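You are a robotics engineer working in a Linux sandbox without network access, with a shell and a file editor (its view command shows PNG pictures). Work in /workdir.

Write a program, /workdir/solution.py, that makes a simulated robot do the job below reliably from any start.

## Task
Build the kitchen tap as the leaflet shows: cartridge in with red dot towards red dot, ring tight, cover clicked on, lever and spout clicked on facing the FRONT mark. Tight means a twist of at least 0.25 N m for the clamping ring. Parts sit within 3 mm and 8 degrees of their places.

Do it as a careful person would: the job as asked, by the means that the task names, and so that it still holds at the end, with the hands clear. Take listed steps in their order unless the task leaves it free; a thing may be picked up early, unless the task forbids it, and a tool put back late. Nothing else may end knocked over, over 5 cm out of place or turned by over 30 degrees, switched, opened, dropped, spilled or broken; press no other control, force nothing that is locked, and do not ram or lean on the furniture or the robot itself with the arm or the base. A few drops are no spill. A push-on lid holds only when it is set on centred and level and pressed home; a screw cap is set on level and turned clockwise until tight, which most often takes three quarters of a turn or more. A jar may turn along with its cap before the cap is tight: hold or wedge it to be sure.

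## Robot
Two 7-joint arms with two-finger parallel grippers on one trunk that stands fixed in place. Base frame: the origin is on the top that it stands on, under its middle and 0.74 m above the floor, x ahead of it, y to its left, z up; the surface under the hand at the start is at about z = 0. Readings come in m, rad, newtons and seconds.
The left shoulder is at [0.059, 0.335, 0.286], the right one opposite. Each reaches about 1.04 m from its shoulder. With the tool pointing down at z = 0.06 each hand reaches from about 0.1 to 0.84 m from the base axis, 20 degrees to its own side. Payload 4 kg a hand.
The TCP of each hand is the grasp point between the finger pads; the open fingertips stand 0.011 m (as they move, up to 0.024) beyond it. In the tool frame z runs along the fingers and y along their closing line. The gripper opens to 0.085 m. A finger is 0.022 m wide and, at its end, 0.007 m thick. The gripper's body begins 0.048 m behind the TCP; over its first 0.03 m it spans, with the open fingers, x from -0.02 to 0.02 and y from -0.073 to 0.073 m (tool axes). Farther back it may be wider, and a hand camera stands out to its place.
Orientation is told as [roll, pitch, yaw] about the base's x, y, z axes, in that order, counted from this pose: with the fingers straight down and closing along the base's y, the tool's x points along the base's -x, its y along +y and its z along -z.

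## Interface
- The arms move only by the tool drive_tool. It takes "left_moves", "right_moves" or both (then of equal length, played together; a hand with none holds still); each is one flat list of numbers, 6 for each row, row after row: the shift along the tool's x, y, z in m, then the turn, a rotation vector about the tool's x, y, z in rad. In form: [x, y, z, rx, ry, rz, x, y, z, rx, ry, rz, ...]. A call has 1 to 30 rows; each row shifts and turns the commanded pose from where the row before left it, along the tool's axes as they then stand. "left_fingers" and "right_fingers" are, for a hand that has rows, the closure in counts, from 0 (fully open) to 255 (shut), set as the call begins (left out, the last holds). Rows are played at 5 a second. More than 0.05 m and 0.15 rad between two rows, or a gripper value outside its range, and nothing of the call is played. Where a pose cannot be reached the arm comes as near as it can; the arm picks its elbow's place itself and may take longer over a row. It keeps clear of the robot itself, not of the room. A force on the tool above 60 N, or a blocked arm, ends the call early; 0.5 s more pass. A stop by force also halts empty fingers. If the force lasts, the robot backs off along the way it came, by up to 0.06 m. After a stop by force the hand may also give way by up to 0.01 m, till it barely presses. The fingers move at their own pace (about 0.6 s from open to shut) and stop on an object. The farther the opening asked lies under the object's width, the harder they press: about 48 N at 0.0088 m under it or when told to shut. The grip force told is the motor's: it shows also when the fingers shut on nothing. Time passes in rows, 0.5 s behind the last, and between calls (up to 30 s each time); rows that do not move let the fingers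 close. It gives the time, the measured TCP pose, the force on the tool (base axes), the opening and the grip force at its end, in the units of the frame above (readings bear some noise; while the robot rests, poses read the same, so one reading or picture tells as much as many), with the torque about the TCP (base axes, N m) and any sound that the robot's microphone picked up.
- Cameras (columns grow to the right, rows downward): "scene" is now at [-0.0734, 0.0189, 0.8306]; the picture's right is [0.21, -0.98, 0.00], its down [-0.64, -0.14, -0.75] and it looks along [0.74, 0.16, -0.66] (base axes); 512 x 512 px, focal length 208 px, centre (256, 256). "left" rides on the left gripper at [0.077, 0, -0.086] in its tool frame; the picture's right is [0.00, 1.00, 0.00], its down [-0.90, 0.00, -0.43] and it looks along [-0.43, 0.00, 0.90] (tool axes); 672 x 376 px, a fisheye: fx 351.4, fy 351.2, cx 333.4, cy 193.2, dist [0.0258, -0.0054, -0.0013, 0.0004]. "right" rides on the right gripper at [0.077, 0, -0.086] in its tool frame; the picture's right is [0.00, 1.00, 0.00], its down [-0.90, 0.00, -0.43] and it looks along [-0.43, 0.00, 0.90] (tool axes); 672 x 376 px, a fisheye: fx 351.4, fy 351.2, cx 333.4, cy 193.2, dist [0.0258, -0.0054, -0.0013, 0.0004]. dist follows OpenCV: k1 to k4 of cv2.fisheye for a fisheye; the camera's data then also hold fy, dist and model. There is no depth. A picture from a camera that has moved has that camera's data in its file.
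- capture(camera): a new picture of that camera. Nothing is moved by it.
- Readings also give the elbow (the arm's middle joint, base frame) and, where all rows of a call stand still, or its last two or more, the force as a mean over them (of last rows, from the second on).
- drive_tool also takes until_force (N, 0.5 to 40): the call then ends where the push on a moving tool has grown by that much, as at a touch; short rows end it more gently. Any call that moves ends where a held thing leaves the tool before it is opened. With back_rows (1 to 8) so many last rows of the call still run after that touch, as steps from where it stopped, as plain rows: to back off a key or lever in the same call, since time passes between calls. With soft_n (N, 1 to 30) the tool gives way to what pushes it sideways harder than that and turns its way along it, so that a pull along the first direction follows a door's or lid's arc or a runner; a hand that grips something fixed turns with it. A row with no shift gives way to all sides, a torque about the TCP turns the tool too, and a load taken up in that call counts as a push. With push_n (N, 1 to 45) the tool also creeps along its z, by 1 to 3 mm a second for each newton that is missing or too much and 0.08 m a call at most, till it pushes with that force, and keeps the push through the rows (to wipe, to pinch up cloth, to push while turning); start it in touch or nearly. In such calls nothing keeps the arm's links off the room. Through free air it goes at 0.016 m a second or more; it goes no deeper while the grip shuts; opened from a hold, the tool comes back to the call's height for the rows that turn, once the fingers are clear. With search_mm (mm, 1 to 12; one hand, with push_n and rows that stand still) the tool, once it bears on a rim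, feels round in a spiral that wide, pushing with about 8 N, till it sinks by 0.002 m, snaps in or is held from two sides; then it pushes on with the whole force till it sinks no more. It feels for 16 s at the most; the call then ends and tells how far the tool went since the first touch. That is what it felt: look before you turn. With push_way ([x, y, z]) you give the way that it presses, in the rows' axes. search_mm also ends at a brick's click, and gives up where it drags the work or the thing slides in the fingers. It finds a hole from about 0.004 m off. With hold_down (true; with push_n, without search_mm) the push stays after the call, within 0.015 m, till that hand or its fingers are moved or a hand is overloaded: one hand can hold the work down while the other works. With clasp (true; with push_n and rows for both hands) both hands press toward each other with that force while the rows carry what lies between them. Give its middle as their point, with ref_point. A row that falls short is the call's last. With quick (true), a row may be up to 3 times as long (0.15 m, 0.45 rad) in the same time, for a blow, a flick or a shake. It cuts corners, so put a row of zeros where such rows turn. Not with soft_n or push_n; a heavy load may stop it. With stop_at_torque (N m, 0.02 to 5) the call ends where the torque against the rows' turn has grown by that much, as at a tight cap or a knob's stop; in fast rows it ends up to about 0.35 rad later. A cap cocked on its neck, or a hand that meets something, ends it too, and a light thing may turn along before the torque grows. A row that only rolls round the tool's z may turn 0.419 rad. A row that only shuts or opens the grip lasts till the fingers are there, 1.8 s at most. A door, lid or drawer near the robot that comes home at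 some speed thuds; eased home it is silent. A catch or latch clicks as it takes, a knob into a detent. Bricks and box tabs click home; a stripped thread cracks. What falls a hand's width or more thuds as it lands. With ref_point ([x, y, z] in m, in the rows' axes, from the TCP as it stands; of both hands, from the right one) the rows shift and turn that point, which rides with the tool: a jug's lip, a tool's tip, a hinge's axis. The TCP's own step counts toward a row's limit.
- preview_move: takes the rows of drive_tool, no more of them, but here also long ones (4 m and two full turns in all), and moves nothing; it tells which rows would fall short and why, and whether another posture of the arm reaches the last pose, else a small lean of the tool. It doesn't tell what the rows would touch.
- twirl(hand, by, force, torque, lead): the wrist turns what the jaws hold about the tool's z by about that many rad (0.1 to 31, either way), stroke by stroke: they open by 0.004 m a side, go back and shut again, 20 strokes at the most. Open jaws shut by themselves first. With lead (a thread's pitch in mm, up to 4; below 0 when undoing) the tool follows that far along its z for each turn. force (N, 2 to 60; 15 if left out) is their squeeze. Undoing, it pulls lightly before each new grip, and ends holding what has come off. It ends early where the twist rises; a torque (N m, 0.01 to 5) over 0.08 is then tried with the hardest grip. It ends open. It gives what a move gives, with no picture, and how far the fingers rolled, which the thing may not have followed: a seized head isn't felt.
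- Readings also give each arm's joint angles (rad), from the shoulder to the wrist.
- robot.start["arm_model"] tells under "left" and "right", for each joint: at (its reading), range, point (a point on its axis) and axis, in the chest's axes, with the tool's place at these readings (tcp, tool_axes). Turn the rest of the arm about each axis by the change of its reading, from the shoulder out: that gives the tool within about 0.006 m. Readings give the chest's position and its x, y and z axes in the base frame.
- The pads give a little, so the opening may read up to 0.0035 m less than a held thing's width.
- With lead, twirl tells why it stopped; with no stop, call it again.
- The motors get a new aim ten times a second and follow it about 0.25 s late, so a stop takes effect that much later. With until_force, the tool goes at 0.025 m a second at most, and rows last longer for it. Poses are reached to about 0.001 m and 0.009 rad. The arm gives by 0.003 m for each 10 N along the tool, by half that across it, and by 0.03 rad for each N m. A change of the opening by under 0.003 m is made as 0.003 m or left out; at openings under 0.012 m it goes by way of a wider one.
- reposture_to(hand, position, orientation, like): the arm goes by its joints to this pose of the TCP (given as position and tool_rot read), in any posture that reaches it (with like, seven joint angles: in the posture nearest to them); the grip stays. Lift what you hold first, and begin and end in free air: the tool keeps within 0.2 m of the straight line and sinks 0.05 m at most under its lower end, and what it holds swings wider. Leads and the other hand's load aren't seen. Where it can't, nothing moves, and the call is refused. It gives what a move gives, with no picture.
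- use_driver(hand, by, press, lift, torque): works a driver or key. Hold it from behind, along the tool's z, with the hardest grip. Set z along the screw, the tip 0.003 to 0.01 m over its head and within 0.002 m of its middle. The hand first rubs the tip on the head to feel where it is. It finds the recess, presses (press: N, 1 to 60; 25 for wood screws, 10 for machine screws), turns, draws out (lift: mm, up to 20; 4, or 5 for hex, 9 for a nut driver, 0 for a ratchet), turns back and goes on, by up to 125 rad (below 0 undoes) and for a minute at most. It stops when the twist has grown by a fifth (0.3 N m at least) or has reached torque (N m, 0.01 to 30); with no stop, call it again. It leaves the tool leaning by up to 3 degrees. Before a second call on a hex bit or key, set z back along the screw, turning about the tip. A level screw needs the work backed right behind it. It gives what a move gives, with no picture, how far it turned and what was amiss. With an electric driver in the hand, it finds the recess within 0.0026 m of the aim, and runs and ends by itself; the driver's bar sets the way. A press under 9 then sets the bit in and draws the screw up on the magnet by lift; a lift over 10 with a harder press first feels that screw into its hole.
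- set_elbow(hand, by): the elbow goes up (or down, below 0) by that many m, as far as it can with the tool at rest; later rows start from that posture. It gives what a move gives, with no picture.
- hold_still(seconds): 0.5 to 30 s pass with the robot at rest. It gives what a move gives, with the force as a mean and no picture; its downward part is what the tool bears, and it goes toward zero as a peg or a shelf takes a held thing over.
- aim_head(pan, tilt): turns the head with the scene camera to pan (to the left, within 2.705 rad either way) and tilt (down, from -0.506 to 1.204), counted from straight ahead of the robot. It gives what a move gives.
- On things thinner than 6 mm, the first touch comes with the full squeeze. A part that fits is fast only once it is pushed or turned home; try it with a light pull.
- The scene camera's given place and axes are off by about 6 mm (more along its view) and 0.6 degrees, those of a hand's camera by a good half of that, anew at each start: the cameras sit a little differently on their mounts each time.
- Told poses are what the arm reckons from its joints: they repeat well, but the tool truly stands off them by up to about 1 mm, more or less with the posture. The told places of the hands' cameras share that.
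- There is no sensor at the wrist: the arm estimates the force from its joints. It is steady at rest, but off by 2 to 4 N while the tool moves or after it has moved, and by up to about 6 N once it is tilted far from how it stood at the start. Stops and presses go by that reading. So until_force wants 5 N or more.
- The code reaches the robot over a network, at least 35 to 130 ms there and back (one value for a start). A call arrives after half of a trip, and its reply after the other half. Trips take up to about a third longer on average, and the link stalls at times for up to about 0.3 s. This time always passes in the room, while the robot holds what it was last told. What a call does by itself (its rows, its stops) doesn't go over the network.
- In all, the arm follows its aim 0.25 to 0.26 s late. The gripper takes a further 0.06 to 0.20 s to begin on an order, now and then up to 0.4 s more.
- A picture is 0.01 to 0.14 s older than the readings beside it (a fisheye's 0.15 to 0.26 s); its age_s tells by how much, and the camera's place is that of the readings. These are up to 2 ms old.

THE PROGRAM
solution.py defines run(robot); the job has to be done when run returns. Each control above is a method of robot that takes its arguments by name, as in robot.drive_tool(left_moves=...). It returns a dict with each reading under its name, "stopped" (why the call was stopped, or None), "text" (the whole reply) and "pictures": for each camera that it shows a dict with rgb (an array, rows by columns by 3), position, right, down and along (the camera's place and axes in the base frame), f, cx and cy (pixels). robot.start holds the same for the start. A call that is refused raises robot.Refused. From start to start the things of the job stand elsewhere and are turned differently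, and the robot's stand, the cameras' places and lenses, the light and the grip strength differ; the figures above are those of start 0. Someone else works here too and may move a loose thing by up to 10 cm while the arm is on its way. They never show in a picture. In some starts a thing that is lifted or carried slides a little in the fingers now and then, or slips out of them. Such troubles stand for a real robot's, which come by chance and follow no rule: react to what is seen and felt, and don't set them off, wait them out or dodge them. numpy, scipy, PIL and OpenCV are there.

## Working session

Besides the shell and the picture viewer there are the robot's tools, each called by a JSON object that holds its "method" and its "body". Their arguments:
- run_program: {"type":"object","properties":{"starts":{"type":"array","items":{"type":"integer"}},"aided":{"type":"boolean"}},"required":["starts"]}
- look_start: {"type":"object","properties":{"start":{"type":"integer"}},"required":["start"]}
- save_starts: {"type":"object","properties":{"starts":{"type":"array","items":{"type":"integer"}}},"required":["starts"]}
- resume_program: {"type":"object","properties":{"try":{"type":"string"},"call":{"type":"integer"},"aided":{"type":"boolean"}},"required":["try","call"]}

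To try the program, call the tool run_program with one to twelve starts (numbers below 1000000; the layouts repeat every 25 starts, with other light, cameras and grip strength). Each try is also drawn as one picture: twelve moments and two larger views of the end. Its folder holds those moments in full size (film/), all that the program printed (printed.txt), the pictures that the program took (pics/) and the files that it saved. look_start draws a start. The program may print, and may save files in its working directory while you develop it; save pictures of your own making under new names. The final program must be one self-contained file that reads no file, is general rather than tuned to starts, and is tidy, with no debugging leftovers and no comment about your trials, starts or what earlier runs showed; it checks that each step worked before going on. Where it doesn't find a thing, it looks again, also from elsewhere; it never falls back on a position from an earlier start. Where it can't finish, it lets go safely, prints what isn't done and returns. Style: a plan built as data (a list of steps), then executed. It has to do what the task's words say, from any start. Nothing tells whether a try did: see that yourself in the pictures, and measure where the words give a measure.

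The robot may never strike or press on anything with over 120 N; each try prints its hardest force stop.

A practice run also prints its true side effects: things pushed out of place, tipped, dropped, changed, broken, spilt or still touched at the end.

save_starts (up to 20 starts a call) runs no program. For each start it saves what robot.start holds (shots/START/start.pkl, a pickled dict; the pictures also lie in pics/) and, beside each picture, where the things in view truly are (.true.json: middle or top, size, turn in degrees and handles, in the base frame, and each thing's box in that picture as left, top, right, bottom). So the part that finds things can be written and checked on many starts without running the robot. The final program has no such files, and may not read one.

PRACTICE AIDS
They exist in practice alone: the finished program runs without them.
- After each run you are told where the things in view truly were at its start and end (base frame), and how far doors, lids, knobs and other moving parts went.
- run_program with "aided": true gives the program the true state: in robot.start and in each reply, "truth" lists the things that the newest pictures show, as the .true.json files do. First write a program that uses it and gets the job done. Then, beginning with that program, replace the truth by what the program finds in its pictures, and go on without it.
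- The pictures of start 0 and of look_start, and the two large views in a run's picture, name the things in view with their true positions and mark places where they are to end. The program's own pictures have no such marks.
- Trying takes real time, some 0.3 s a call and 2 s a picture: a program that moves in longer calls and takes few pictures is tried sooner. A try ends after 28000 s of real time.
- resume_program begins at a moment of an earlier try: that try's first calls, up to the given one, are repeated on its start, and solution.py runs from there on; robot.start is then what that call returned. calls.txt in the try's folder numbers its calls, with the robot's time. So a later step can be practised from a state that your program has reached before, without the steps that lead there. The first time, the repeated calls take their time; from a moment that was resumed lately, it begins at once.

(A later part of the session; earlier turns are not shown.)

```bash
cd /workdir && cat dev/src/10_geometry.py dev/src/20_things.py dev/src/25_parts.py
```

```text
"""Builds the kitchen tap: cartridge, clamping ring, cover, lever and spout.

Every thing is described by a few solids. The same description serves to find the thing in
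pictures, to keep the arms clear of it and to plan how to hold it. PLAN lists the steps.
Lengths are in metres, angles in radians; a pose is a 4 x 4 matrix.
"""
import functools
import itertools
import re
from dataclasses import dataclass, field
from typing import Callable

import cv2
import numpy as np
from scipy.optimize import least_squares
from scipy.spatial.transform import Rotation

MM = 0.001
DEG = np.pi / 180
X, Y, Z = np.eye(3)


class Setback(Exception):
    """Something did not go as intended; the step may be tried again."""


# ---------------------------------------------------------------------------- poses

def unit(vectors):
    return vectors / (np.linalg.norm(vectors, axis=-1, keepdims=True) + 1e-12)


def shift(*offset):
    pose = np.eye(4)
    pose[:3, 3] = np.hstack(offset)
    return pose


def turn(axis, angle=1.0):
    pose = np.eye(4)
    pose[:3, :3] = cv2.Rodrigues(np.asarray(axis, float) * angle)[0]
    return pose


def frame(position, axes):
    pose = shift(position)
    pose[:3, :3] = axes[:3, :3]
    return pose


def inverse(pose):
    return frame(-pose[:3, 3] @ pose[:3, :3], pose.T)


def carry(pose, points):
    return np.asarray(points) @ pose[:3, :3].T + pose[:3, 3]


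def twist(pose):
    """The shift and the rotation vector of a pose, as six numbers."""
    return np.r_[pose[:3, 3], Rotation.from_matrix(pose[:3, :3]).as_rotvec()]


def untwist(numbers):
    return shift(numbers[:3]) @ turn(numbers[3:])


def apart(first, second):
    """Distance and angle between two poses."""
    step = twist(inverse(first) @ second)
    return np.linalg.norm(step[:3]), np.linalg.norm(step[3:])


def is_among(pose, others):
    """Whether a pose is much the same as one of some others."""
    return any(np.less(apart(pose, other), (0.015, 20 * DEG)).all() for other in others)


def tilt(pose):
    return np.arccos(np.clip(pose[2, 2], -1, 1))


def heading(pose):
    return np.arctan2(pose[1, 0] - pose[0, 1], pose[0, 0] + pose[1, 1])


def bearing(way):
    return np.arctan2(way[1], way[0])


def swing(source, target):
    """The least turn that takes one direction into another."""
    axis = np.cross(source, target)
    return turn(unit(axis), np.arctan2(np.linalg.norm(axis), np.dot(source, target)))


def resting(up):
    """A turn that makes one of a thing's own directions point up."""
    return turn(X, np.pi) if up[2] < -0.999 else swing(up, Z)


def around(count):
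    return np.arange(count) * 2 * np.pi / count


def spread(low, high, step):
    """Evenly spaced values between two ends, about a step apart."""
    count = max(1, int(round((high - low) / step)))
    return low + (np.arange(count) + 0.5) * (high - low) / count


def thinned(points, spacing):
    """The points without those that lie close to an earlier one."""
    kept = []
    for point in points:
        if all(np.linalg.norm(point - other) > spacing for other in kept):
            kept.append(point)
    return kept


def grid(*values):
    return np.stack(np.meshgrid(*values, indexing="ij"), -1).reshape(-1, len(values))


# ---------------------------------------------------------------------------- solids
# A solid tells its distance from points and whether it hides points from an eye. It also gives
# points on its skin, and its creases and silhouette as lines: a point and a direction per row.

GRAZE = 0.15 * MM
CREASE_STEP = 0.25 * MM
NO_LINES = np.empty((0, 6))


def span_between(low, high, start, way):
    """The part of a ray, as multiples of way, that lies between two bounds."""
    way = np.where(np.abs(way) < 1e-9, 1e-9, way)
    first, second = (low - start) / way, (high - start) / way
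    return np.minimum(first, second), np.maximum(first, second)


class Box:
    def __init__(self, x, y, z, colour=None):
        self.low, self.high = np.array([x, y, z], float).T * MM
        self.colour = colour

    def distance(self, points):
        beyond = np.maximum(self.low - points, points - self.high)
        return np.linalg.norm(np.maximum(beyond, 0), axis=-1) + np.minimum(beyond.max(-1), 0)

    def hides(self, points, eye):
        enter, leave = span_between(self.low + GRAZE, self.high - GRAZE, points, eye - points)
        solid = (self.high - self.low).min() > 2 * GRAZE
        return solid & (np.maximum(enter.max(-1), 0) < np.minimum(leave.min(-1), 1))

    def sides(self, free, step):
        return grid(*[spread(low, high, step) if axis in free else (low, high)
                      for axis, (low, high) in enumerate(zip(self.low, self.high))])

    def skin(self, step):
        return np.vstack([self.sides(free, step) for free in ((0, 1), (0, 2), (1, 2))])

    def corners(self):
        return grid(*zip(self.low, self.high))

    def creases(self):
        lines = []
        for axis, way in enumerate(np.eye(3)):
            points = self.sides([axis], CREASE_STEP)
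            points = points[np.lexsort(np.delete(points, axis, 1).T)]
            lines.append(np.c_[points, np.tile(way, (len(points), 1))])
        return np.vstack(lines)

    def silhouette(self, eye, step):
        return NO_LINES


class Tube:
    """An upright cylinder, hollow if it has a bore."""

    def __init__(self, radius, z, colour=None, bore=0, at=(0, 0)):
        self.radius, self.bore, self.colour = radius * MM, bore * MM, colour
        self.low, self.high = np.array(z, float) * MM
        self.at = np.array(at, float) * MM
        self.walls = [self.radius, self.bore] if bore else [self.radius]

    def distance(self, points):
        out = np.linalg.norm(points[..., :2] - self.at, axis=-1)
        across = np.maximum(out - self.radius, self.bore - out if self.bore else -1)
        along = np.maximum(self.low - points[..., 2], points[..., 2] - self.high)
        return (np.hypot(np.maximum(across, 0), np.maximum(along, 0))
                + np.minimum(np.maximum(across, along), 0))

    def hides(self, points, eye):
        way = eye - points
        enter, leave = span_between(self.low + GRAZE, self.high - GRAZE, points[:, 2], way[:, 2])
        start, flat = points[:, :2] - self.at, way[:, :2]
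        speed = (flat ** 2).sum(1) + 1e-15
        nearest = -(start * flat).sum(1) / speed
        miss = ((start + nearest[:, None] * flat) ** 2).sum(1)
        half = np.sqrt(np.maximum((self.radius - GRAZE) ** 2 - miss, 0) / speed)
        enter = np.maximum(np.maximum(enter, nearest - half), 0)
        leave = np.minimum(np.minimum(leave, nearest + half), 1)
        widest = miss + speed * np.maximum((enter - nearest) ** 2, (leave - nearest) ** 2)
        solid = self.high - self.low > 2 * GRAZE
        return solid & (enter < leave) & (widest > (self.bore + GRAZE) ** 2)

    def rings(self, radius, heights, step):
        height, angle = grid(heights, around(max(6, int(2 * np.pi * radius / step)))).T
        cos, sin = np.cos(angle), np.sin(angle)
        return np.c_[self.at + radius * np.c_[cos, sin], height, -sin, cos, 0 * cos]

    def skin(self, step):
        walls = [self.rings(radius, spread(self.low, self.high, step), step)
                 for radius in self.walls]
        ends = [self.rings(radius, (self.low, self.high), step)
                for radius in spread(self.bore, self.radius, step)]
        return np.vstack(walls + ends)[:, :3]

    def creases(self):
        return np.vstack([self.rings(radius, (self.low, self.high), CREASE_STEP)
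                          for radius in self.walls])

    def silhouette(self, eye, step):
        towards = eye[:2] - self.at
        if np.linalg.norm(towards) < 1.2 * self.radius or self.high - self.low < step:
            return NO_LINES
        aside = np.arccos(self.radius / np.linalg.norm(towards)) * np.array([-1, 1])
        angle, height = grid(np.arctan2(towards[1], towards[0]) + aside,
                             spread(self.low, self.high, step)).T
        return np.c_[self.at + self.radius * np.c_[np.cos(angle), np.sin(angle)], height,
                     np.tile(Z, (len(height), 1))]


class Pipe:
    """A round bar along a path of straight pieces."""

    def __init__(self, radius, path, colour=None):
        self.radius, self.path, self.colour = radius * MM, np.array(path, float) * MM, colour

    def core(self, step):
        pieces = np.diff(self.path, axis=0)
        ends = np.r_[0, np.cumsum(np.linalg.norm(pieces, axis=1))]
        marks = spread(0, ends[-1], step)
        piece = np.searchsorted(ends, marks) - 1
        ways = unit(pieces)[piece]
        return self.path[piece] + ways * (marks - ends[piece])[:, None], ways

    def distance(self, points):
        offset, pieces = points[..., None, :] - self.path[:-1], np.diff(self.path, axis=0)
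        part = np.clip((offset * pieces).sum(-1) / (pieces ** 2).sum(-1), 0, 1)
        return np.linalg.norm(offset - part[..., None] * pieces, axis=-1).min(-1) - self.radius

    def hides(self, points, eye):
        core = self.core(self.radius / 2)[0][1:-1] - eye
        ways, length = unit(points - eye), np.linalg.norm(points - eye, axis=1)
        along = ways @ core.T
        nearest = np.clip(along, 0, length[:, None])
        miss = (core ** 2).sum(1) - 2 * along * nearest + nearest ** 2
        return miss.min(1) < (0.95 * self.radius) ** 2

    def skin(self, step):
        core, ways = self.core(step)
        first = unit(np.cross(ways, (1, 0.01, 0.02)))
        second = np.cross(ways, first)
        return np.vstack([core + self.radius * (first * np.cos(angle) + second * np.sin(angle))
                          for angle in around(max(6, int(2 * np.pi * self.radius / step)))])

    def creases(self):
        return NO_LINES

    def silhouette(self, eye, step):
        core, ways = self.core(step)
        towards = eye - core
        towards -= ways * (towards * ways).sum(1, keepdims=True)
        lean = np.minimum(self.radius / (np.linalg.norm(towards, axis=1, keepdims=True) + 1e-9), 1)
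        aside = np.cross(ways, unit(towards)) * np.sqrt(1 - lean ** 2)
        lines = [np.c_[core + self.radius * (unit(towards) * lean + side * aside), ways]
                 for side in (-1, 1)]
        return np.vstack(lines)[np.tile(lean[:, 0] < 0.8, 2)]


class Body:
    """Solids that hold together, at a pose. A body can be a solid of another body."""

    def __init__(self, *solids, pose=np.eye(4), known=None):
        self.solids, self.pose, self.back = solids, pose, inverse(pose)
        self.known = {} if known is None else known

    def at(self, pose):
        return Body(*self.solids, pose=pose, known=self.known)

    def recall(self, key, work):
            self.known[key] = work()

    @property
    def middle(self):
        return carry(self.pose, self.recall("middle", lambda: self.at(np.eye(4)).skin(0.01).mean(0)))

    def lines(self, local):
        return np.c_[carry(self.pose, local[:, :3]), local[:, 3:] @ self.pose[:3, :3].T]

    def distance(self, points):
        points = carry(self.back, points)
        return np.min([solid.distance(points) for solid in self.solids], axis=0)

    def hides(self, points, eye):
        points, eye = carry(self.back, points), carry(self.back, eye)
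        return np.any([solid.hides(points, eye) for solid in self.solids], axis=0)

    def skin(self, step):
        return carry(self.pose, self.recall(
            step, lambda: np.vstack([solid.skin(step) for solid in self.solids])))

    def creases(self, every=1):
        return self.lines(self.recall("creases", self.true_creases)[::every])

    def true_creases(self):
        """The solids' creases, without those where two solids join flush."""
        lines = np.vstack([solid.creases() for solid in self.solids])
        first = unit(np.cross(lines[:, 3:], np.where(np.abs(lines[:, 5:]) > 0.9, X, Z)))
        second = np.cross(lines[:, 3:], first)
        local = self.at(np.eye(4))
        filled = sum(local.distance(lines[:, :3] + GRAZE / 3 * (a * first + b * second)) < 0
                     for a, b in itertools.product((-1, 1), repeat=2))
        return lines[filled % 2 == 1]

    def silhouette(self, eye, step):
        eye = carry(self.back, eye)
        return self.lines(np.vstack([solid.silhouette(eye, step) for solid in self.solids]))

    def outline(self, eye, step):
        return np.vstack([self.creases(max(1, round(step / CREASE_STEP))),
                          self.silhouette(eye, step)])

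    def patches(self, step):
        """Pairs of a colour's name and the points on the skin that bear it."""
        own = [patch for solid in self.solids for patch in (
            solid.patches(step) if isinstance(solid, Body) else [(solid.colour, solid.skin(step))])]
        return [(colour, carry(self.pose, points)) for colour, points in own if colour]

    def nearness(self, points, within):
        """Like distance, but saves the work for points farther off than asked."""
        def bounds():
            skin = self.at(np.eye(4)).skin(0.01) / MM
            return Box(*zip(skin.min(0) - 2, skin.max(0) + 2))
        distance = self.recall("bounds", bounds).distance(carry(self.back, points))
        near = distance < within
        if near.any():
            distance[near] = self.distance(points[near])
        return distance


# ---------------------------------------------------------------------------- the things
# Sizes of solids are in millimetres. On the slab, x runs from the socket to the tap's body and
# -y points to the FRONT mark. A part's origin is the middle of its foot, with z up when fitted.

SLAB_TOP, BOARD_TOP = 36 * MM, 9 * MM
STONE_TINT = np.array([1.0, 0.98, 1.02])
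BODY_AT, SOCKET_AT = (52, 20), (-48, 20)

SLAB = Body(
    Box((-104.8, 104.8), (-74.8, 74.8), (0, 34.7), "dark"),
    Box((-25.1, 25.1), (-70.1, -57.9), (35.8, 36), "label"),
    Tube(5.9, (35.8, 36), "red", at=(16, 20)),
    Tube(5.9, (35.8, 36), "blue", at=(88, 20)),
    Tube(25.9, (34, 85.2), at=BODY_AT, bore=18.2),
    Tube(19.7, (85, 93.5), "brass", at=BODY_AT, bore=18.2),
    Tube(23, (34, 39.8), at=SOCKET_AT),
    Tube(19.85, (41.9, 65.6), at=SOCKET_AT, bore=11.3))

BOARD = Body(
    Box((-95, 95), (-125, 125), (0, 8.5), "teak"),
    Box((-45, 45), (-121.5, -110), (8.8, 9), "label"))
RAILS = Body(Box((-62, -22), (-54, -42), (9, 18)), Box((-62, -22), (-73, -67), (9, 18)))
PEGS = Body(Box((-50, -40), (50, 60), (9, 35)), Tube(15, (9, 35), at=(45, 70), bore=11))
BOARD_ROOM = Body(Box((-95, 95), (-125, 125), (0, 160)))

PAGE = shift(0, -0.095, 0.003) @ turn(X, 62 * DEG)
LEAFLET = Body(Box((-210, 210), (-96, 96), (0, 3), "grey"),
               Body(Box((-210, 210), (0, 297), (-2, 0), "grey"), pose=PAGE))
LEAFLET_ROOM = Body(Box((-228, 228), (-112, 112), (0, 12)),
                    Body(Box((-228, 228), (-10, 312), (-70, 18)), pose=PAGE))

CARTRIDGE = Body(
    Tube(17.5, (1.2, 41.8), "blue"),
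    Tube(12, (41.8, 52.9), "grey"),
    Tube(11.2, (52, 53.8)),
    Box((-5, 5), (-5, 5), (53.8, 70.4), "grey"),
    Box((-4.05, 4.05), (-4.05, 4.05), (70, 71.8)),
    Tube(2.25, (53.85, 53.95), "red", at=(-8.4, 0)),
    Tube(2.25, (53.85, 53.95), "blue", at=(8.4, 0)),
    Tube(2, (-5, 2), at=(-9, -8)),
    Tube(2, (-5, 2), at=(9, -8)))

RING = Body(Tube(23, (0.2, 11), "brass", bore=20), Tube(22.55, (10.2, 13.8), "brass", bore=12.6))
COVER = Body(Tube(25.95, (0, 16.3), "grey", bore=24.1), Tube(25.5, (16, 17.9), "grey", bore=12.75))

LEVER = Body(
    Box((-13.1, 13.1), (-13.1, 13.1), (0, 23.1), "grey"),
    Box((-5.6, 5.6), (-88.5, -14.5), (16, 23), "grey"),
    Box((-7, 7), (-90, -12), (17, 21.4)),
    Box((-5.3, 5.3), (-5.3, 5.3), (-0.2, -0.1)))

QUARTER = np.linspace(0, np.pi / 2, 6)
SPOUT = Body(
    Tube(8.8, (2.2, 4.5)),
    Tube(9.9, (4, 26), "brass"),
    Tube(15, (25.2, 33.7)),
    Tube(10.6, (33, 35.2)),
    Pipe(10.4, [(0, 0, 35)]
         + [(0, -24.2 + 24.2 * np.cos(a), 108.8 + 24.2 * np.sin(a)) for a in QUARTER]
         + [(0, -112.2 - 12.5 * np.sin(a), 120.5 + 12.5 * np.cos(a)) for a in QUARTER]
         + [(0, -124.7, 108.3)], "grey"),
    Tube(11.15, (98.6, 108.3), at=(0, -124.7)))


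def finger_reach(gap):
    """How far the fingertips stand beyond the TCP at an opening."""
    return np.sqrt(0.05715 ** 2 - (gap / 2 - 0.0052) ** 2) - 0.0323


def gripper(gap):
    """The hand in the tool's frame."""
    tip, half = finger_reach(gap) / MM, gap / 2 / MM
    fingers = [Box(x, sorted(side * np.array(y)), z) for side in (-1, 1) for x, y, z in (
        ((-11, 11), (half, half + 8), (tip - 37.5, tip)),
        ((-13, 13), (half + 1, half + 14), (tip - 44, tip - 19)),
        ((-20, 20), (half * 0.7, half + 27), (-60, tip - 40)),
        ((-20, 20), (0, 63 + half * 0.28), (-90, -52)))]
    return Body(*fingers, Box((-20, 20), (-40, 40), (-100, -48)))


WRIST = Body(
    Tube(38, (-235, -85)),
    Tube(48, (-330, -235)),
    Box((20, 101), (-18, 18), (-135, -81)),
    Box((30, 74), (-48, 48), (-163, -135)),
    Box((-52, -30), (-19, 19), (-119, -79)))


# ---------------------------------------------------------------------------- parts and grips

@dataclass(eq=False)
class Grip:
    """A way to hold a part: the tool's pose in the part's frame and the part's width there."""
    tool: np.ndarray
    width: float
    cost: float = 0


def grip_at(point, pointing, closing, width, depth=0, cost=0):
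    """The fingers point and close along two directions and end depth beyond a point (in mm)."""
    tcp = np.multiply(point, MM) + pointing * (depth * MM - finger_reach(width * MM))
    return Grip(frame(tcp, np.c_[np.cross(closing, pointing), closing, pointing]), width * MM, cost)


def level_ways(count):
    return [turn(Z, angle)[:3, 0] for angle in around(count)]


def from_above(height, closings, width, cost=0):
    return [grip_at((0, 0, height + higher), -Z, closing, width, cost=cost + 2 * higher)
            for closing in closings for higher in (0, 2)]


def aslant(point, ahead, closings, width, depths, slants=(30, 45, 60), cost=0):
    """Grips that lean away from a direction, to either side, about the closing line."""
    return [grip_at(point, turn(closing, slant * DEG)[:3, :3] @ ahead, closing, width, depth,
                    cost + (max(depths) - depth) / 2)
            for closing in closings for slant in sorted({*slants, *np.negative(slants)})
            for depth in depths]


def rolled(grips, angles, wider=0):
    """The grips, leaning sideways as well, to get at a part that lies beside something tall."""
    def roll(grip, angle):
        pads = shift(0, 0, finger_reach(grip.width) - 6 * MM)
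        return Grip(grip.tool @ pads @ turn(X, angle * DEG) @ inverse(pads), grip.width + wider * MM, grip.cost)
    return grips + [roll(grip, side * angle) for grip in grips for angle in angles for side in (-1, 1)]


@dataclass(eq=False)
class Thing:
    name: str
    shape: Body
    room: Body = None       # what the arms keep out of, if that is more than its shape
    ups: list = (Z,)        # its own directions that may point up when it lies loose
    floors: list = (0,)     # the heights that it may lie on
    spins: int = 2          # in how many turns about its axis it looks nearly the same
    is_round: bool = False

    def leaning_ups(self):
        """The directions that may point up when it has come to lie against something."""
        tilts = spread(0, np.pi, 11 * DEG)
        ways = [(turn(Z, azimuth) @ turn(Y, angle))[:3, 2] for angle in tilts
                for azimuth in around(1 if self.is_round else int(30 * np.sin(angle)) + 1)]
        return [way for way in ways if self.is_round or max(np.dot(self.ups, way)) > np.cos(36 * DEG)]


@dataclass(eq=False)
class Part(Thing):
    floors: list = (0, BOARD_TOP, 18 * MM, SLAB_TOP)
    spins: int = 1
    board: Thing = None         # where it is laid out
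    holder: np.ndarray = None   # its pose on that board, if there is a holder for it
    seat: np.ndarray = None     # its pose on the slab when it is fitted
    entry: float = 0            # how far above the seat it begins to enter
    loose: float = 0            # how far above the seat it comes without force
    snug: bool = False          # whether it rubs all the way in
    clicks: bool = False
    swivel: float = 0           # how far it may be turned about the seat as it enters
    grips: list = ()            # ways to hold it for fitting
    firm_grips: list = ()       # ways to hold it for pushing it home, if those won't do
    handles: list = ()          # more ways to hold it, for turning it over
    stands: list = ()           # sets of ups to set it down with, the most useful first


def seat_at(place, height):
    return shift(np.multiply((*place, height), MM))


def disc(name, shape, width, height, **more):
    """A round, flat part that goes over the cartridge. It is turned over by way of its edge."""
    closings, slants = level_ways(24), (0, 30, 45, 60)
    return Part(name, shape, ups=[Z, -Z, X], is_round=True, board=valve_board, swivel=np.pi,
                seat=seat_at(BODY_AT, 86), grips=from_above(3.5, closings[::2], width),
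                handles=[grip for ahead in (Z, -Z)
                         for grip in aslant((0, 0, height / 2), ahead, closings, width, (4, 0), slants)],
                stands=[[Z], closings, [-Z]], **more)


slab = Thing("slab", SLAB)
leaflet = Thing("leaflet", LEAFLET, LEAFLET_ROOM)
any_board = Thing("board", BOARD)
valve_board = Thing("valve parts board", Body(BOARD, RAILS))
spout_board = Thing("spout parts board", Body(BOARD, PEGS))
BOARDS = [valve_board, spout_board]

cartridge = Part(
    "cartridge", CARTRIDGE, ups=[Z, X], spins=8, board=valve_board,
    seat=seat_at(BODY_AT, 54), entry=38.5 * MM, loose=32.5 * MM, snug=True,
    grips=from_above(58, (Y, -Y), 10) + from_above(58, (X, -X), 10, cost=3),
    handles=aslant((0, 0, 26), -Z, level_ways(24), 35, (9, 5), slants=range(0, 136, 15)),
    stands=[[Z], level_ways(24)])

ring = disc("clamping ring", RING, 46, 13.8, entry=11.8 * MM, loose=5 * MM)
cover = disc("cover", COVER, 51.9, 17.9, entry=13.8 * MM, loose=1.5 * MM, clicks=True)

lever = Part(
    "lever", LEVER, ups=[Z, unit(Z + 0.22 * Y), -Z, X, -X, -Y], board=spout_board,
    holder=shift(-0.045, 0.055, 0.018),
    seat=seat_at(BODY_AT, 109), entry=17 * MM, loose=2 * MM, clicks=True,
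    grips=from_above(6, [X], 26) + from_above(6, [-X], 26, cost=3),
    handles=aslant((0, 0, 11.5), -Z, (X, -X), 26, (6, 3), slants=range(30, 181, 15))
    + aslant((0, 0, 11.5), Y, (Z, -Z), 23, (6, 3), slants=range(30, 121, 15))
    + [grip for out in (41, 58, 76)
       for grip in rolled(aslant((0, -out, 19.5), -Z, (X, -X), 14, (6, 2), (0, 30, 180), 6), [25])
       + rolled(aslant((0, -out, 19.5), Y, (Z, -Z), 7, (5, 2), (55, 90, 125), 6), [25], wider=2)],
    stands=[[Z], [-Y], [-Z, X, -X]])

SPOUT_SIDES = [unit(side - 0.05 * Z) for side in (X, -X)]
spout = Part(
    "spout", SPOUT, ups=[Z, *SPOUT_SIDES], board=spout_board,
    holder=shift(0.045, 0.07, 0.009) @ turn(X, 3 * DEG),
    seat=seat_at(SOCKET_AT, 41), entry=23 * MM, loose=1.5 * MM, clicks=True, swivel=np.pi / 2,
    grips=[grip_at((0, -40, 133), -Z, X, 20.8, 15), grip_at((0, -40, 133), -Z, -X, 20.8, 15, cost=6)]
    + aslant((0, 0, 85), -Z, (Y, -Y), 20.8, (4, 2), slants=(40, 50, 60), cost=12),
    firm_grips=from_above(76, [X], 20.8) + from_above(76, [-X], 20.8, cost=3),
    handles=[grip for point, along, across in (
        ((0, 0, 95), Z, Y), ((0, 0, 60), Z, Y), ((0, -45, 133), Y, Z), ((0, -90, 133), Y, Z))
        for grip in rolled(aslant(point, along, (across, -across), 20.8, (6, 3), (60, 90, 120)), [15])],
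    stands=[SPOUT_SIDES])

PARTS = [cartridge, ring, cover, lever, spout]
```

```bash
cd /workdir && cat dev/src/40_motion.py
```

```text
# ---------------------------------------------------------------------------- arms and hands

TOOL_DOWN = turn(Y, np.pi)
LINK_RADIUS = 0.055
FULL_GAP = 0.085
ALOFT = shift(0.52, 0, 0.42) @ turn(Z, np.pi) @ TOOL_DOWN
TABLE = Body(Box((-600, 1400), (-1000, 1000), (-50, 0)))
TRUNK = Body(Pipe(60, [(0, 0, 0), (-80, 0, 850)]))


def zyz_angles(turns, flipped):
    """The angles about z, y and z that make each turn; flipped picks the other of the two sets."""
    angles = np.c_[np.arctan2(turns[:, 1, 2], turns[:, 0, 2]),
                   np.arccos(np.clip(turns[:, 2, 2], -1, 1)),
                   np.arctan2(turns[:, 2, 1], -turns[:, 2, 0])]
    other = (angles * (1, -1, 1) + (2 * np.pi, np.pi, 2 * np.pi)) % (2 * np.pi) - np.pi
    return np.where(flipped, other, angles)


class Arm:
    """Where joint angles put an arm, and which joint angles reach a pose."""

    CHOICES = grid(np.arange(-80, 81, 10) * DEG, (0, 1), (0, 1))
    JOINT_ROOM = np.array([0.25, 0.15, 0.25, 0.07, 0.25, 0.12, 0.3])

    def __init__(self, start, side):
        model = start["arm_model"][side]
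        chest = frame(start["chest position"], np.transpose(start["chest axes"]))
        self.read_at = np.array(model["at"])
        self.points = carry(chest, model["point"])
        self.axes = unit(model["axis"] @ chest[:3, :3].T)
        self.tool = chest @ frame(model["tcp"], np.transpose(model["tool_axes"]))
        self.low, self.high = np.transpose(model["range"])
        (self.upright,), (links,) = self.forward(np.zeros((1, 7)))
        self.shoulder = links[0]
        self.lengths = np.diff(np.r_[links[:, 2], self.upright[2, 3]])
        nudged = self.forward(np.eye(7) * 0.1)[0]
        self.signs = np.sign([twist(pose @ inverse(self.upright))[3:].sum() for pose in nudged])
        self.roll_sign = np.sign(self.axes[6] @ self.tool[:3, 2])
        self.outward = np.sign(self.shoulder[1])
        self.post = Body(Tube(LINK_RADIUS / MM, (0, 600), at=self.shoulder[:2] / MM))

    def forward(self, joints):
        """The tool's pose and the places of shoulder, elbow and wrist for rows of angles."""
        pose, places = np.eye(4), []
        for point, axis, angles in zip(self.points, self.axes, (joints - self.read_at).T):
            step = np.tile(np.eye(4), (len(joints), 1, 1))
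            step[:, :3, :3] = Rotation.from_rotvec(np.outer(angles, axis)).as_matrix()
            step[:, :3, 3] = point - step[:, :3, :3] @ point
            pose = pose @ step
            places.append((pose @ np.r_[point, 1])[:, :3])
        return pose @ self.tool, np.stack(places[1::2], 1)

    def solutions(self, pose):
        """Joint angles for every swivel of the elbow and every branch; NaN where they don't do."""
        upper, lower, hand = self.lengths
        swivel, flip_shoulder, flip_wrist = self.CHOICES.T[..., None]
        line = np.tile(pose[:3, 3] - hand * pose[:3, 2] - self.shoulder, (len(swivel), 1))
        for _ in range(3):
            squared = (line ** 2).sum(1, keepdims=True)
            bend = np.arccos(np.clip((squared - upper ** 2 - lower ** 2) / (2 * upper * lower), -1, 1))
            rise = np.arctan2(lower * np.sin(bend), upper + lower * np.cos(bend))
            left = unit(np.cross(Z, line))
            out = np.cross(unit(line), left) * np.cos(swivel) + left * np.sin(swivel)
            along, hinge = unit(line) * np.cos(rise) + out * np.sin(rise), np.cross(out, unit(line))
            upper_arm = np.stack([np.cross(hinge, along), hinge, along], -1)
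            forearm = upper_arm @ Rotation.from_rotvec(bend * Y).as_matrix()
            wrist = forearm.transpose(0, 2, 1) @ pose[:3, :3] @ self.upright[:3, :3].T
            joints = self.signs * np.c_[zyz_angles(upper_arm, flip_shoulder), bend,
                                        zyz_angles(wrist, flip_wrist)]
            miss = pose[:3, 3] - self.forward(joints)[0][:, :3, 3]
            line = line + miss
        usable = ((joints > self.low + self.JOINT_ROOM) & (joints < self.high - self.JOINT_ROOM)
                  & (np.linalg.norm(miss, axis=1, keepdims=True) < 0.008))
        return np.where(usable.all(1, keepdims=True), joints, np.nan)

    def postures(self, poses):
        """Ways to pass through nearby poses in one posture, with how awkward each is."""
        joints = np.array([self.solutions(pose) for pose in poses])
        room = np.minimum(joints - self.low, self.high - joints)[..., ::2]
        awkward = (np.exp(-room / 0.35).sum(-1) * 3
                   + 2 * np.exp(-(joints[..., [1, 5]] / 0.35) ** 2).sum(-1)
                   + 4 * np.exp(-joints[..., 3] / 0.4)).max(0)
        awkward += (self.CHOICES[:, 0] * self.outward - 0.25) ** 2
        usable = np.isfinite(awkward) & (np.abs(np.diff(joints, axis=0)) < 1.7).all((0, 2))
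        return joints[:, usable], awkward[usable]

    def stages(self, first, last):
        """Joint angles to halt at, so that the tool never strays far from a straight line."""
        places = self.forward(np.linspace(first, last, 15))[0][:, :3, 3]
        line = Pipe(0, (places[[0, -1]] + [[0], [1e-6]]) / MM)
        if (line.distance(places).max() < 0.16 and np.abs(last - first).max() < 2.8
                and places[:, 2].min() > places[[0, -1], 2].min() - 0.035):
            return [last]
        return self.stages(first, (first + last) / 2) + self.stages((first + last) / 2, last)

    def link_points(self, joints):
        shoulder, elbow, wrist = np.moveaxis(self.forward(joints)[1], 1, 0)
        return np.stack([shoulder + (elbow - shoulder) * part for part in (0.5, 0.65, 0.8)]
                        + [elbow + (wrist - elbow) * part for part in np.linspace(0, 1, 7)], 1)


def clearance(points, bodies, within=0.03):
    """The least distance of each set of points from the bodies, up to a limit."""
    return np.min([np.full(points.shape[:-2], within)]
                  + [body.nearness(points, within).min(-1) for body in bodies], axis=0)


def along_poses(poses, points):
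    poses = np.asarray(poses)
    return points @ poses[:, :3, :3].transpose(0, 2, 1) + poses[:, None, :3, 3]


@functools.lru_cache(64)
def finger_points(gap, step):
    body = gripper(gap)
    return np.vstack([body.skin(step)] + [box.corners() for box in body.solids])


def has_room(poses, gaps, obstacles):
    """Whether the hand, at each of the openings, touches nothing at any of the poses."""
    if clearance(along_poses(poses, WRIST.skin(0.012)), obstacles, 0.01).min() < 0.007:
        return False
    return all(clearance(along_poses(poses, finger_points(gap, step)), obstacles, 0.003).min() > MM
               for step in (0.03, 0.005) for gap in gaps)


def between(first, last, count):
    step = twist(inverse(first) @ last)
    return [first @ untwist(step * part) for part in np.linspace(0, 1, count + 1)[1:]]


class Unreachable(Setback):
    """A move could not be begun."""


class Missing(Setback):
    """A thorough search has failed."""


class Slip(Setback):
    """A part has left the fingers."""

    def __init__(self, part, body):
        super().__init__(f"the {part.name} slipped out of the fingers")
        self.part, self.body = part, body


class Link:
    """The robot, its newest readings and whether a catch was last heard to take or to let go."""

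    SOUNDS = {"snap": True, "click": True, "pop": False}

    def __init__(self, robot):
        self.robot, self.readings, self.latched = robot, robot.start, False

    def call(self, control, **arguments):
        try:
            self.readings = getattr(self.robot, control)(**arguments)
        except self.robot.Refused as refusal:
            raise Unreachable(f"{control} was refused: {refusal}") from None
        for sounds in re.findall(r"heard:(.*)", self.readings["text"]):
            for sound in re.findall(r"\w+", sounds):
                self.latched = self.SOUNDS.get(sound, self.latched)
        return self.readings

    def picture(self, camera):
        return self.robot.capture(camera=camera)["pictures"][camera]


@dataclass
class Load:
    """A part in a hand."""
    part: Part
    hold: np.ndarray        # its pose in the tool's frame
    width: float
    origin: np.ndarray      # the pose that it was taken from
    swivel: float = 0       # the turn about its seat with which it is to enter

    @property
    def grip(self):
        return Grip(inverse(self.hold), self.width)


class Hand:
    def __init__(self, link, side):
        self.link, self.side = link, side
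        self.arm = Arm(link.readings, side)
        self.camera = Camera()
        self.load = None
        self.dead_ends = []     # poses that it could not get to
        self.lens = inverse(self.pose) @ View(link.readings["pictures"][side], self.camera, ()).told

    def reading(self, name):
        return np.array(self.link.readings[f"{self.side}_{name}"], float)

    @property
    def pose(self):
        axes = Rotation.from_euler("xyz", self.reading("tool_rot")).as_matrix()
        return frame(self.reading("position"), axes) @ TOOL_DOWN

    @property
    def joints(self):
        return self.reading("joint angles")

    @property
    def gap(self):
        return float(np.clip(self.reading("finger_gap"), 0, FULL_GAP))

    @property
    def push(self):
        """How hard the tool bears down."""
        return self.reading("ft_force")[2]

    @property
    def pads(self):
        """The frame of the tool, moved out to where the fingers bear on its load."""
        return self.pose @ shift(0, 0, finger_reach(self.gap) - 5 * MM)

    def bodies(self):
        """The arm, the gripper and the wrist."""
        links = self.arm.forward(self.joints[None])[1][0] / MM
        gap = self.load.width + 2 * MM if self.load else self.gap
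        return [Body(Pipe(LINK_RADIUS / MM, [links[0] * (1, 1, 0), *links])),
                gripper(gap).at(self.pose), WRIST.at(self.pose)]

    @property
    def held(self):
        """What it holds, where that now is."""
        return self.load.part.shape.at(self.pose @ self.load.hold)

    def do(self, control, **arguments):
        """Runs a control and makes sure that the load is still there. Tells why it was stopped."""
        stopped = self.link.call(control, **arguments)["stopped"]
        if self.load and "left the tool" in str(stopped):
            self.link.call("hold_still", seconds=1)
        if self.load and self.gap < 0.6 * self.load.width - 2 * MM:
            lost, self.load = Slip(self.load.part, self.held), None
            raise lost
        return stopped

    def drive(self, rows, **options):
        moves = {f"{self.side}_moves": [float(number) for number in np.ravel(rows)]}
        return self.do("drive_tool", **moves, **options)

    def slide(self, pose, step=0.02, **options):
        """Moves straight to a pose. Tells why it was stopped, if it was."""
        distance, angle = apart(self.pose, pose)
        poses = [self.pose, *between(self.pose, pose, int(max(distance / step, angle / 0.1)) + 1)]
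        rows = [twist(inverse(first) @ second) for first, second in zip(poses, poses[1:])]
        for first in range(0, len(rows), 30):
            stopped = self.drive(rows[first:first + 30], **options)
            if stopped:
                return stopped
        return None

    def settle(self, seconds=0.7):
        self.do("hold_still", seconds=seconds)

    def rise(self, height):
        self.slide(shift(0, 0, height) @ self.pose)

    def bear_down(self, force, seconds=1, **options):
        """Pushes straight down. The push stays until the next move takes it back."""
        way = (-Z @ self.pose[:3, :3]).tolist()
        self.drive(np.zeros((int(5 * seconds), 6)), push_n=force, push_way=way, **options)

    def ease_off(self):
        """Takes a push back, giving way sideways so that no strain stays in the arm."""
        self.bear_down(1, seconds=2, soft_n=3)

    def line_up(self, pose):
        """Goes to a nearby pose in free air as exactly as the readings allow."""
        for _ in range(4):
            self.settle(0.5)
            distance, angle = apart(self.pose, pose)
            if distance < 0.15 * MM and angle < 0.2 * DEG:
                return
            self.slide(pose)

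    def roll_to(self, angle):
        """Rolls the tool about its own axis till the wrist's last joint stands at an angle."""
        roll = (angle - self.joints[6]) * self.arm.roll_sign
        count = int(abs(roll) / 0.3) + 1
        self.drive([np.r_[0, 0, 0, roll / count * Z]] * count)

    def fingers(self, gap):
        counts = int(round(255 * (1 - np.clip(gap / FULL_GAP, 0, 1))))
        self.drive(np.zeros(6), **{f"{self.side}_fingers": counts})

    def reposture(self, pose, joints):
        angles = Rotation.from_matrix((pose @ TOOL_DOWN)[:3, :3]).as_euler("xyz")
        stopped = self.do("reposture_to", hand=self.side, position=pose[:3, 3].tolist(),
                          orientation=angles.tolist(), like=joints.tolist())
        if stopped or apart(self.pose, pose)[0] > 0.01:
            raise Setback(f"the {self.side} hand was stopped on its way ({stopped})")

    def vantage(self, target, distance, lean, azimuth):
        """The tool's pose from which its camera looks at a point."""
        out = (turn(Z, azimuth) @ turn(Y, lean))[:3, 2]
        right = -turn(Z, azimuth)[:3, 1]
        axes = np.c_[right, np.cross(right, out), -out]
        return frame(target + out * distance, axes) @ turn(X, -6 * DEG) @ inverse(self.lens)

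    def postures(self, poses, obstacles):
        """Joint angles at the first pose from which all poses are reached, by rising cost."""
        joints, awkward = self.arm.postures(poses)
        if not len(awkward):
            return []
        links = np.hstack([self.arm.link_points(each) for each in joints])
        free = clearance(links, obstacles, 0.1) > LINK_RADIUS + 0.025
        cost = awkward + np.abs(joints[0] - self.joints) @ (0.4, 0.4, 0.4, 0.2, 0.3, 0.3, 0.1)
        return [(cost[index], joints[0, index]) for index in np.argsort(cost) if free[index]]

    def hull(self):
        """Points all over the hand and what it holds, in the tool's frame."""
        points = [finger_points(self.gap, 0.015), WRIST.skin(0.03)]
        if self.load:
            points.append(self.load.part.shape.at(self.load.hold).skin(0.01))
        return np.vstack(points)

    def leg_is_clear(self, first, last, obstacles, margin):
        joints = np.linspace(first, last, int(np.abs(last - first).max() / 0.06) + 5)
        links = clearance(self.arm.link_points(joints), obstacles, LINK_RADIUS + 0.02)
        if links.min() < min(links[0], links[-1]) - 0.005:
            return False
        poses = self.arm.forward(joints)[0]
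        gone, left = (np.linalg.norm(poses[:, :3, 3] - poses[end, :3, 3], axis=1) for end in (0, -1))
        room = clearance(along_poses(poses, self.hull()), obstacles, 0.03)
        wanted = np.minimum(margin, np.minimum(room[0] + 0.1 * gone, room[-1] + 0.1 * left) - 0.003)
        return (room > wanted).all()

    def routes(self, poses, obstacles):
        """Clear ways to the first pose, each a list of joint angles; low and direct ones first."""
        def nearest(pose, joints):
            options = self.arm.solutions(pose)
            change = np.nan_to_num(np.abs(options - joints).sum(1), nan=np.inf)
            return [options[change.argmin()]] if change.min() < 3 else []

        def raised(pose, joints, height):
            above = shift(0, 0, height - pose[2, 3]) @ pose
            is_free = clearance(carry(above, self.hull()), obstacles) > 0.015
            return nearest(above, joints) if is_free and height > pose[2, 3] + 0.02 else []

        def over(goals):
            return [raised(self.pose, self.joints, height) + raised(poses[0], joints, height) + [joints]
                    for height, joints in itertools.product((0, 0.17, 0.23, 0.3, 0.38), goals)]

        def kinds():
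            goals = [joints for _, joints in self.postures(poses, obstacles)]
            yield over(goals[:1])
            yield over(goals[1:16:3])
            yield [raised(self.pose, self.joints, 0.38) + [aloft] + raised(poses[0], joints, 0.38) + [joints]
                   for joints in goals[:4:3] for _, aloft in self.postures([ALOFT], obstacles)[:9:2]]

        is_clear = functools.cache(lambda first, last, margin: self.leg_is_clear(
            np.array(first), np.array(last), obstacles, margin))
        for kind in kinds():
            routes = dict.fromkeys(tuple(map(tuple, [self.joints, *route])) for route in kind)
            for margin, route in itertools.product((0.028, 0.015), routes):
                legs = list(zip(route, route[1:]))
                if all(is_clear(*leg, margin) for leg in legs):
                    yield [stage for leg in legs for stage in self.arm.stages(*np.array(leg))]

    def reach(self, options, obstacles):
        """Goes to the first pose of the easiest option, and tells which that was, or None.

        An option is a cost and the poses that the hand has to be able to go on to.
        """
        ranked = sorted((cost + posture[0], index) for index, (cost, poses) in enumerate(options)
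                        for posture in self.postures(poses, obstacles)[:1])
        for _, index in ranked[:8]:
            for route in itertools.islice(self.routes(options[index][1], obstacles), 4):
                try:
                    for joints in route[:-1]:
                        self.reposture(self.arm.forward(joints[None])[0][0], joints)
                    self.reposture(options[index][1][0], route[-1])
                    return index
                except Unreachable:
                    continue
        return None
```

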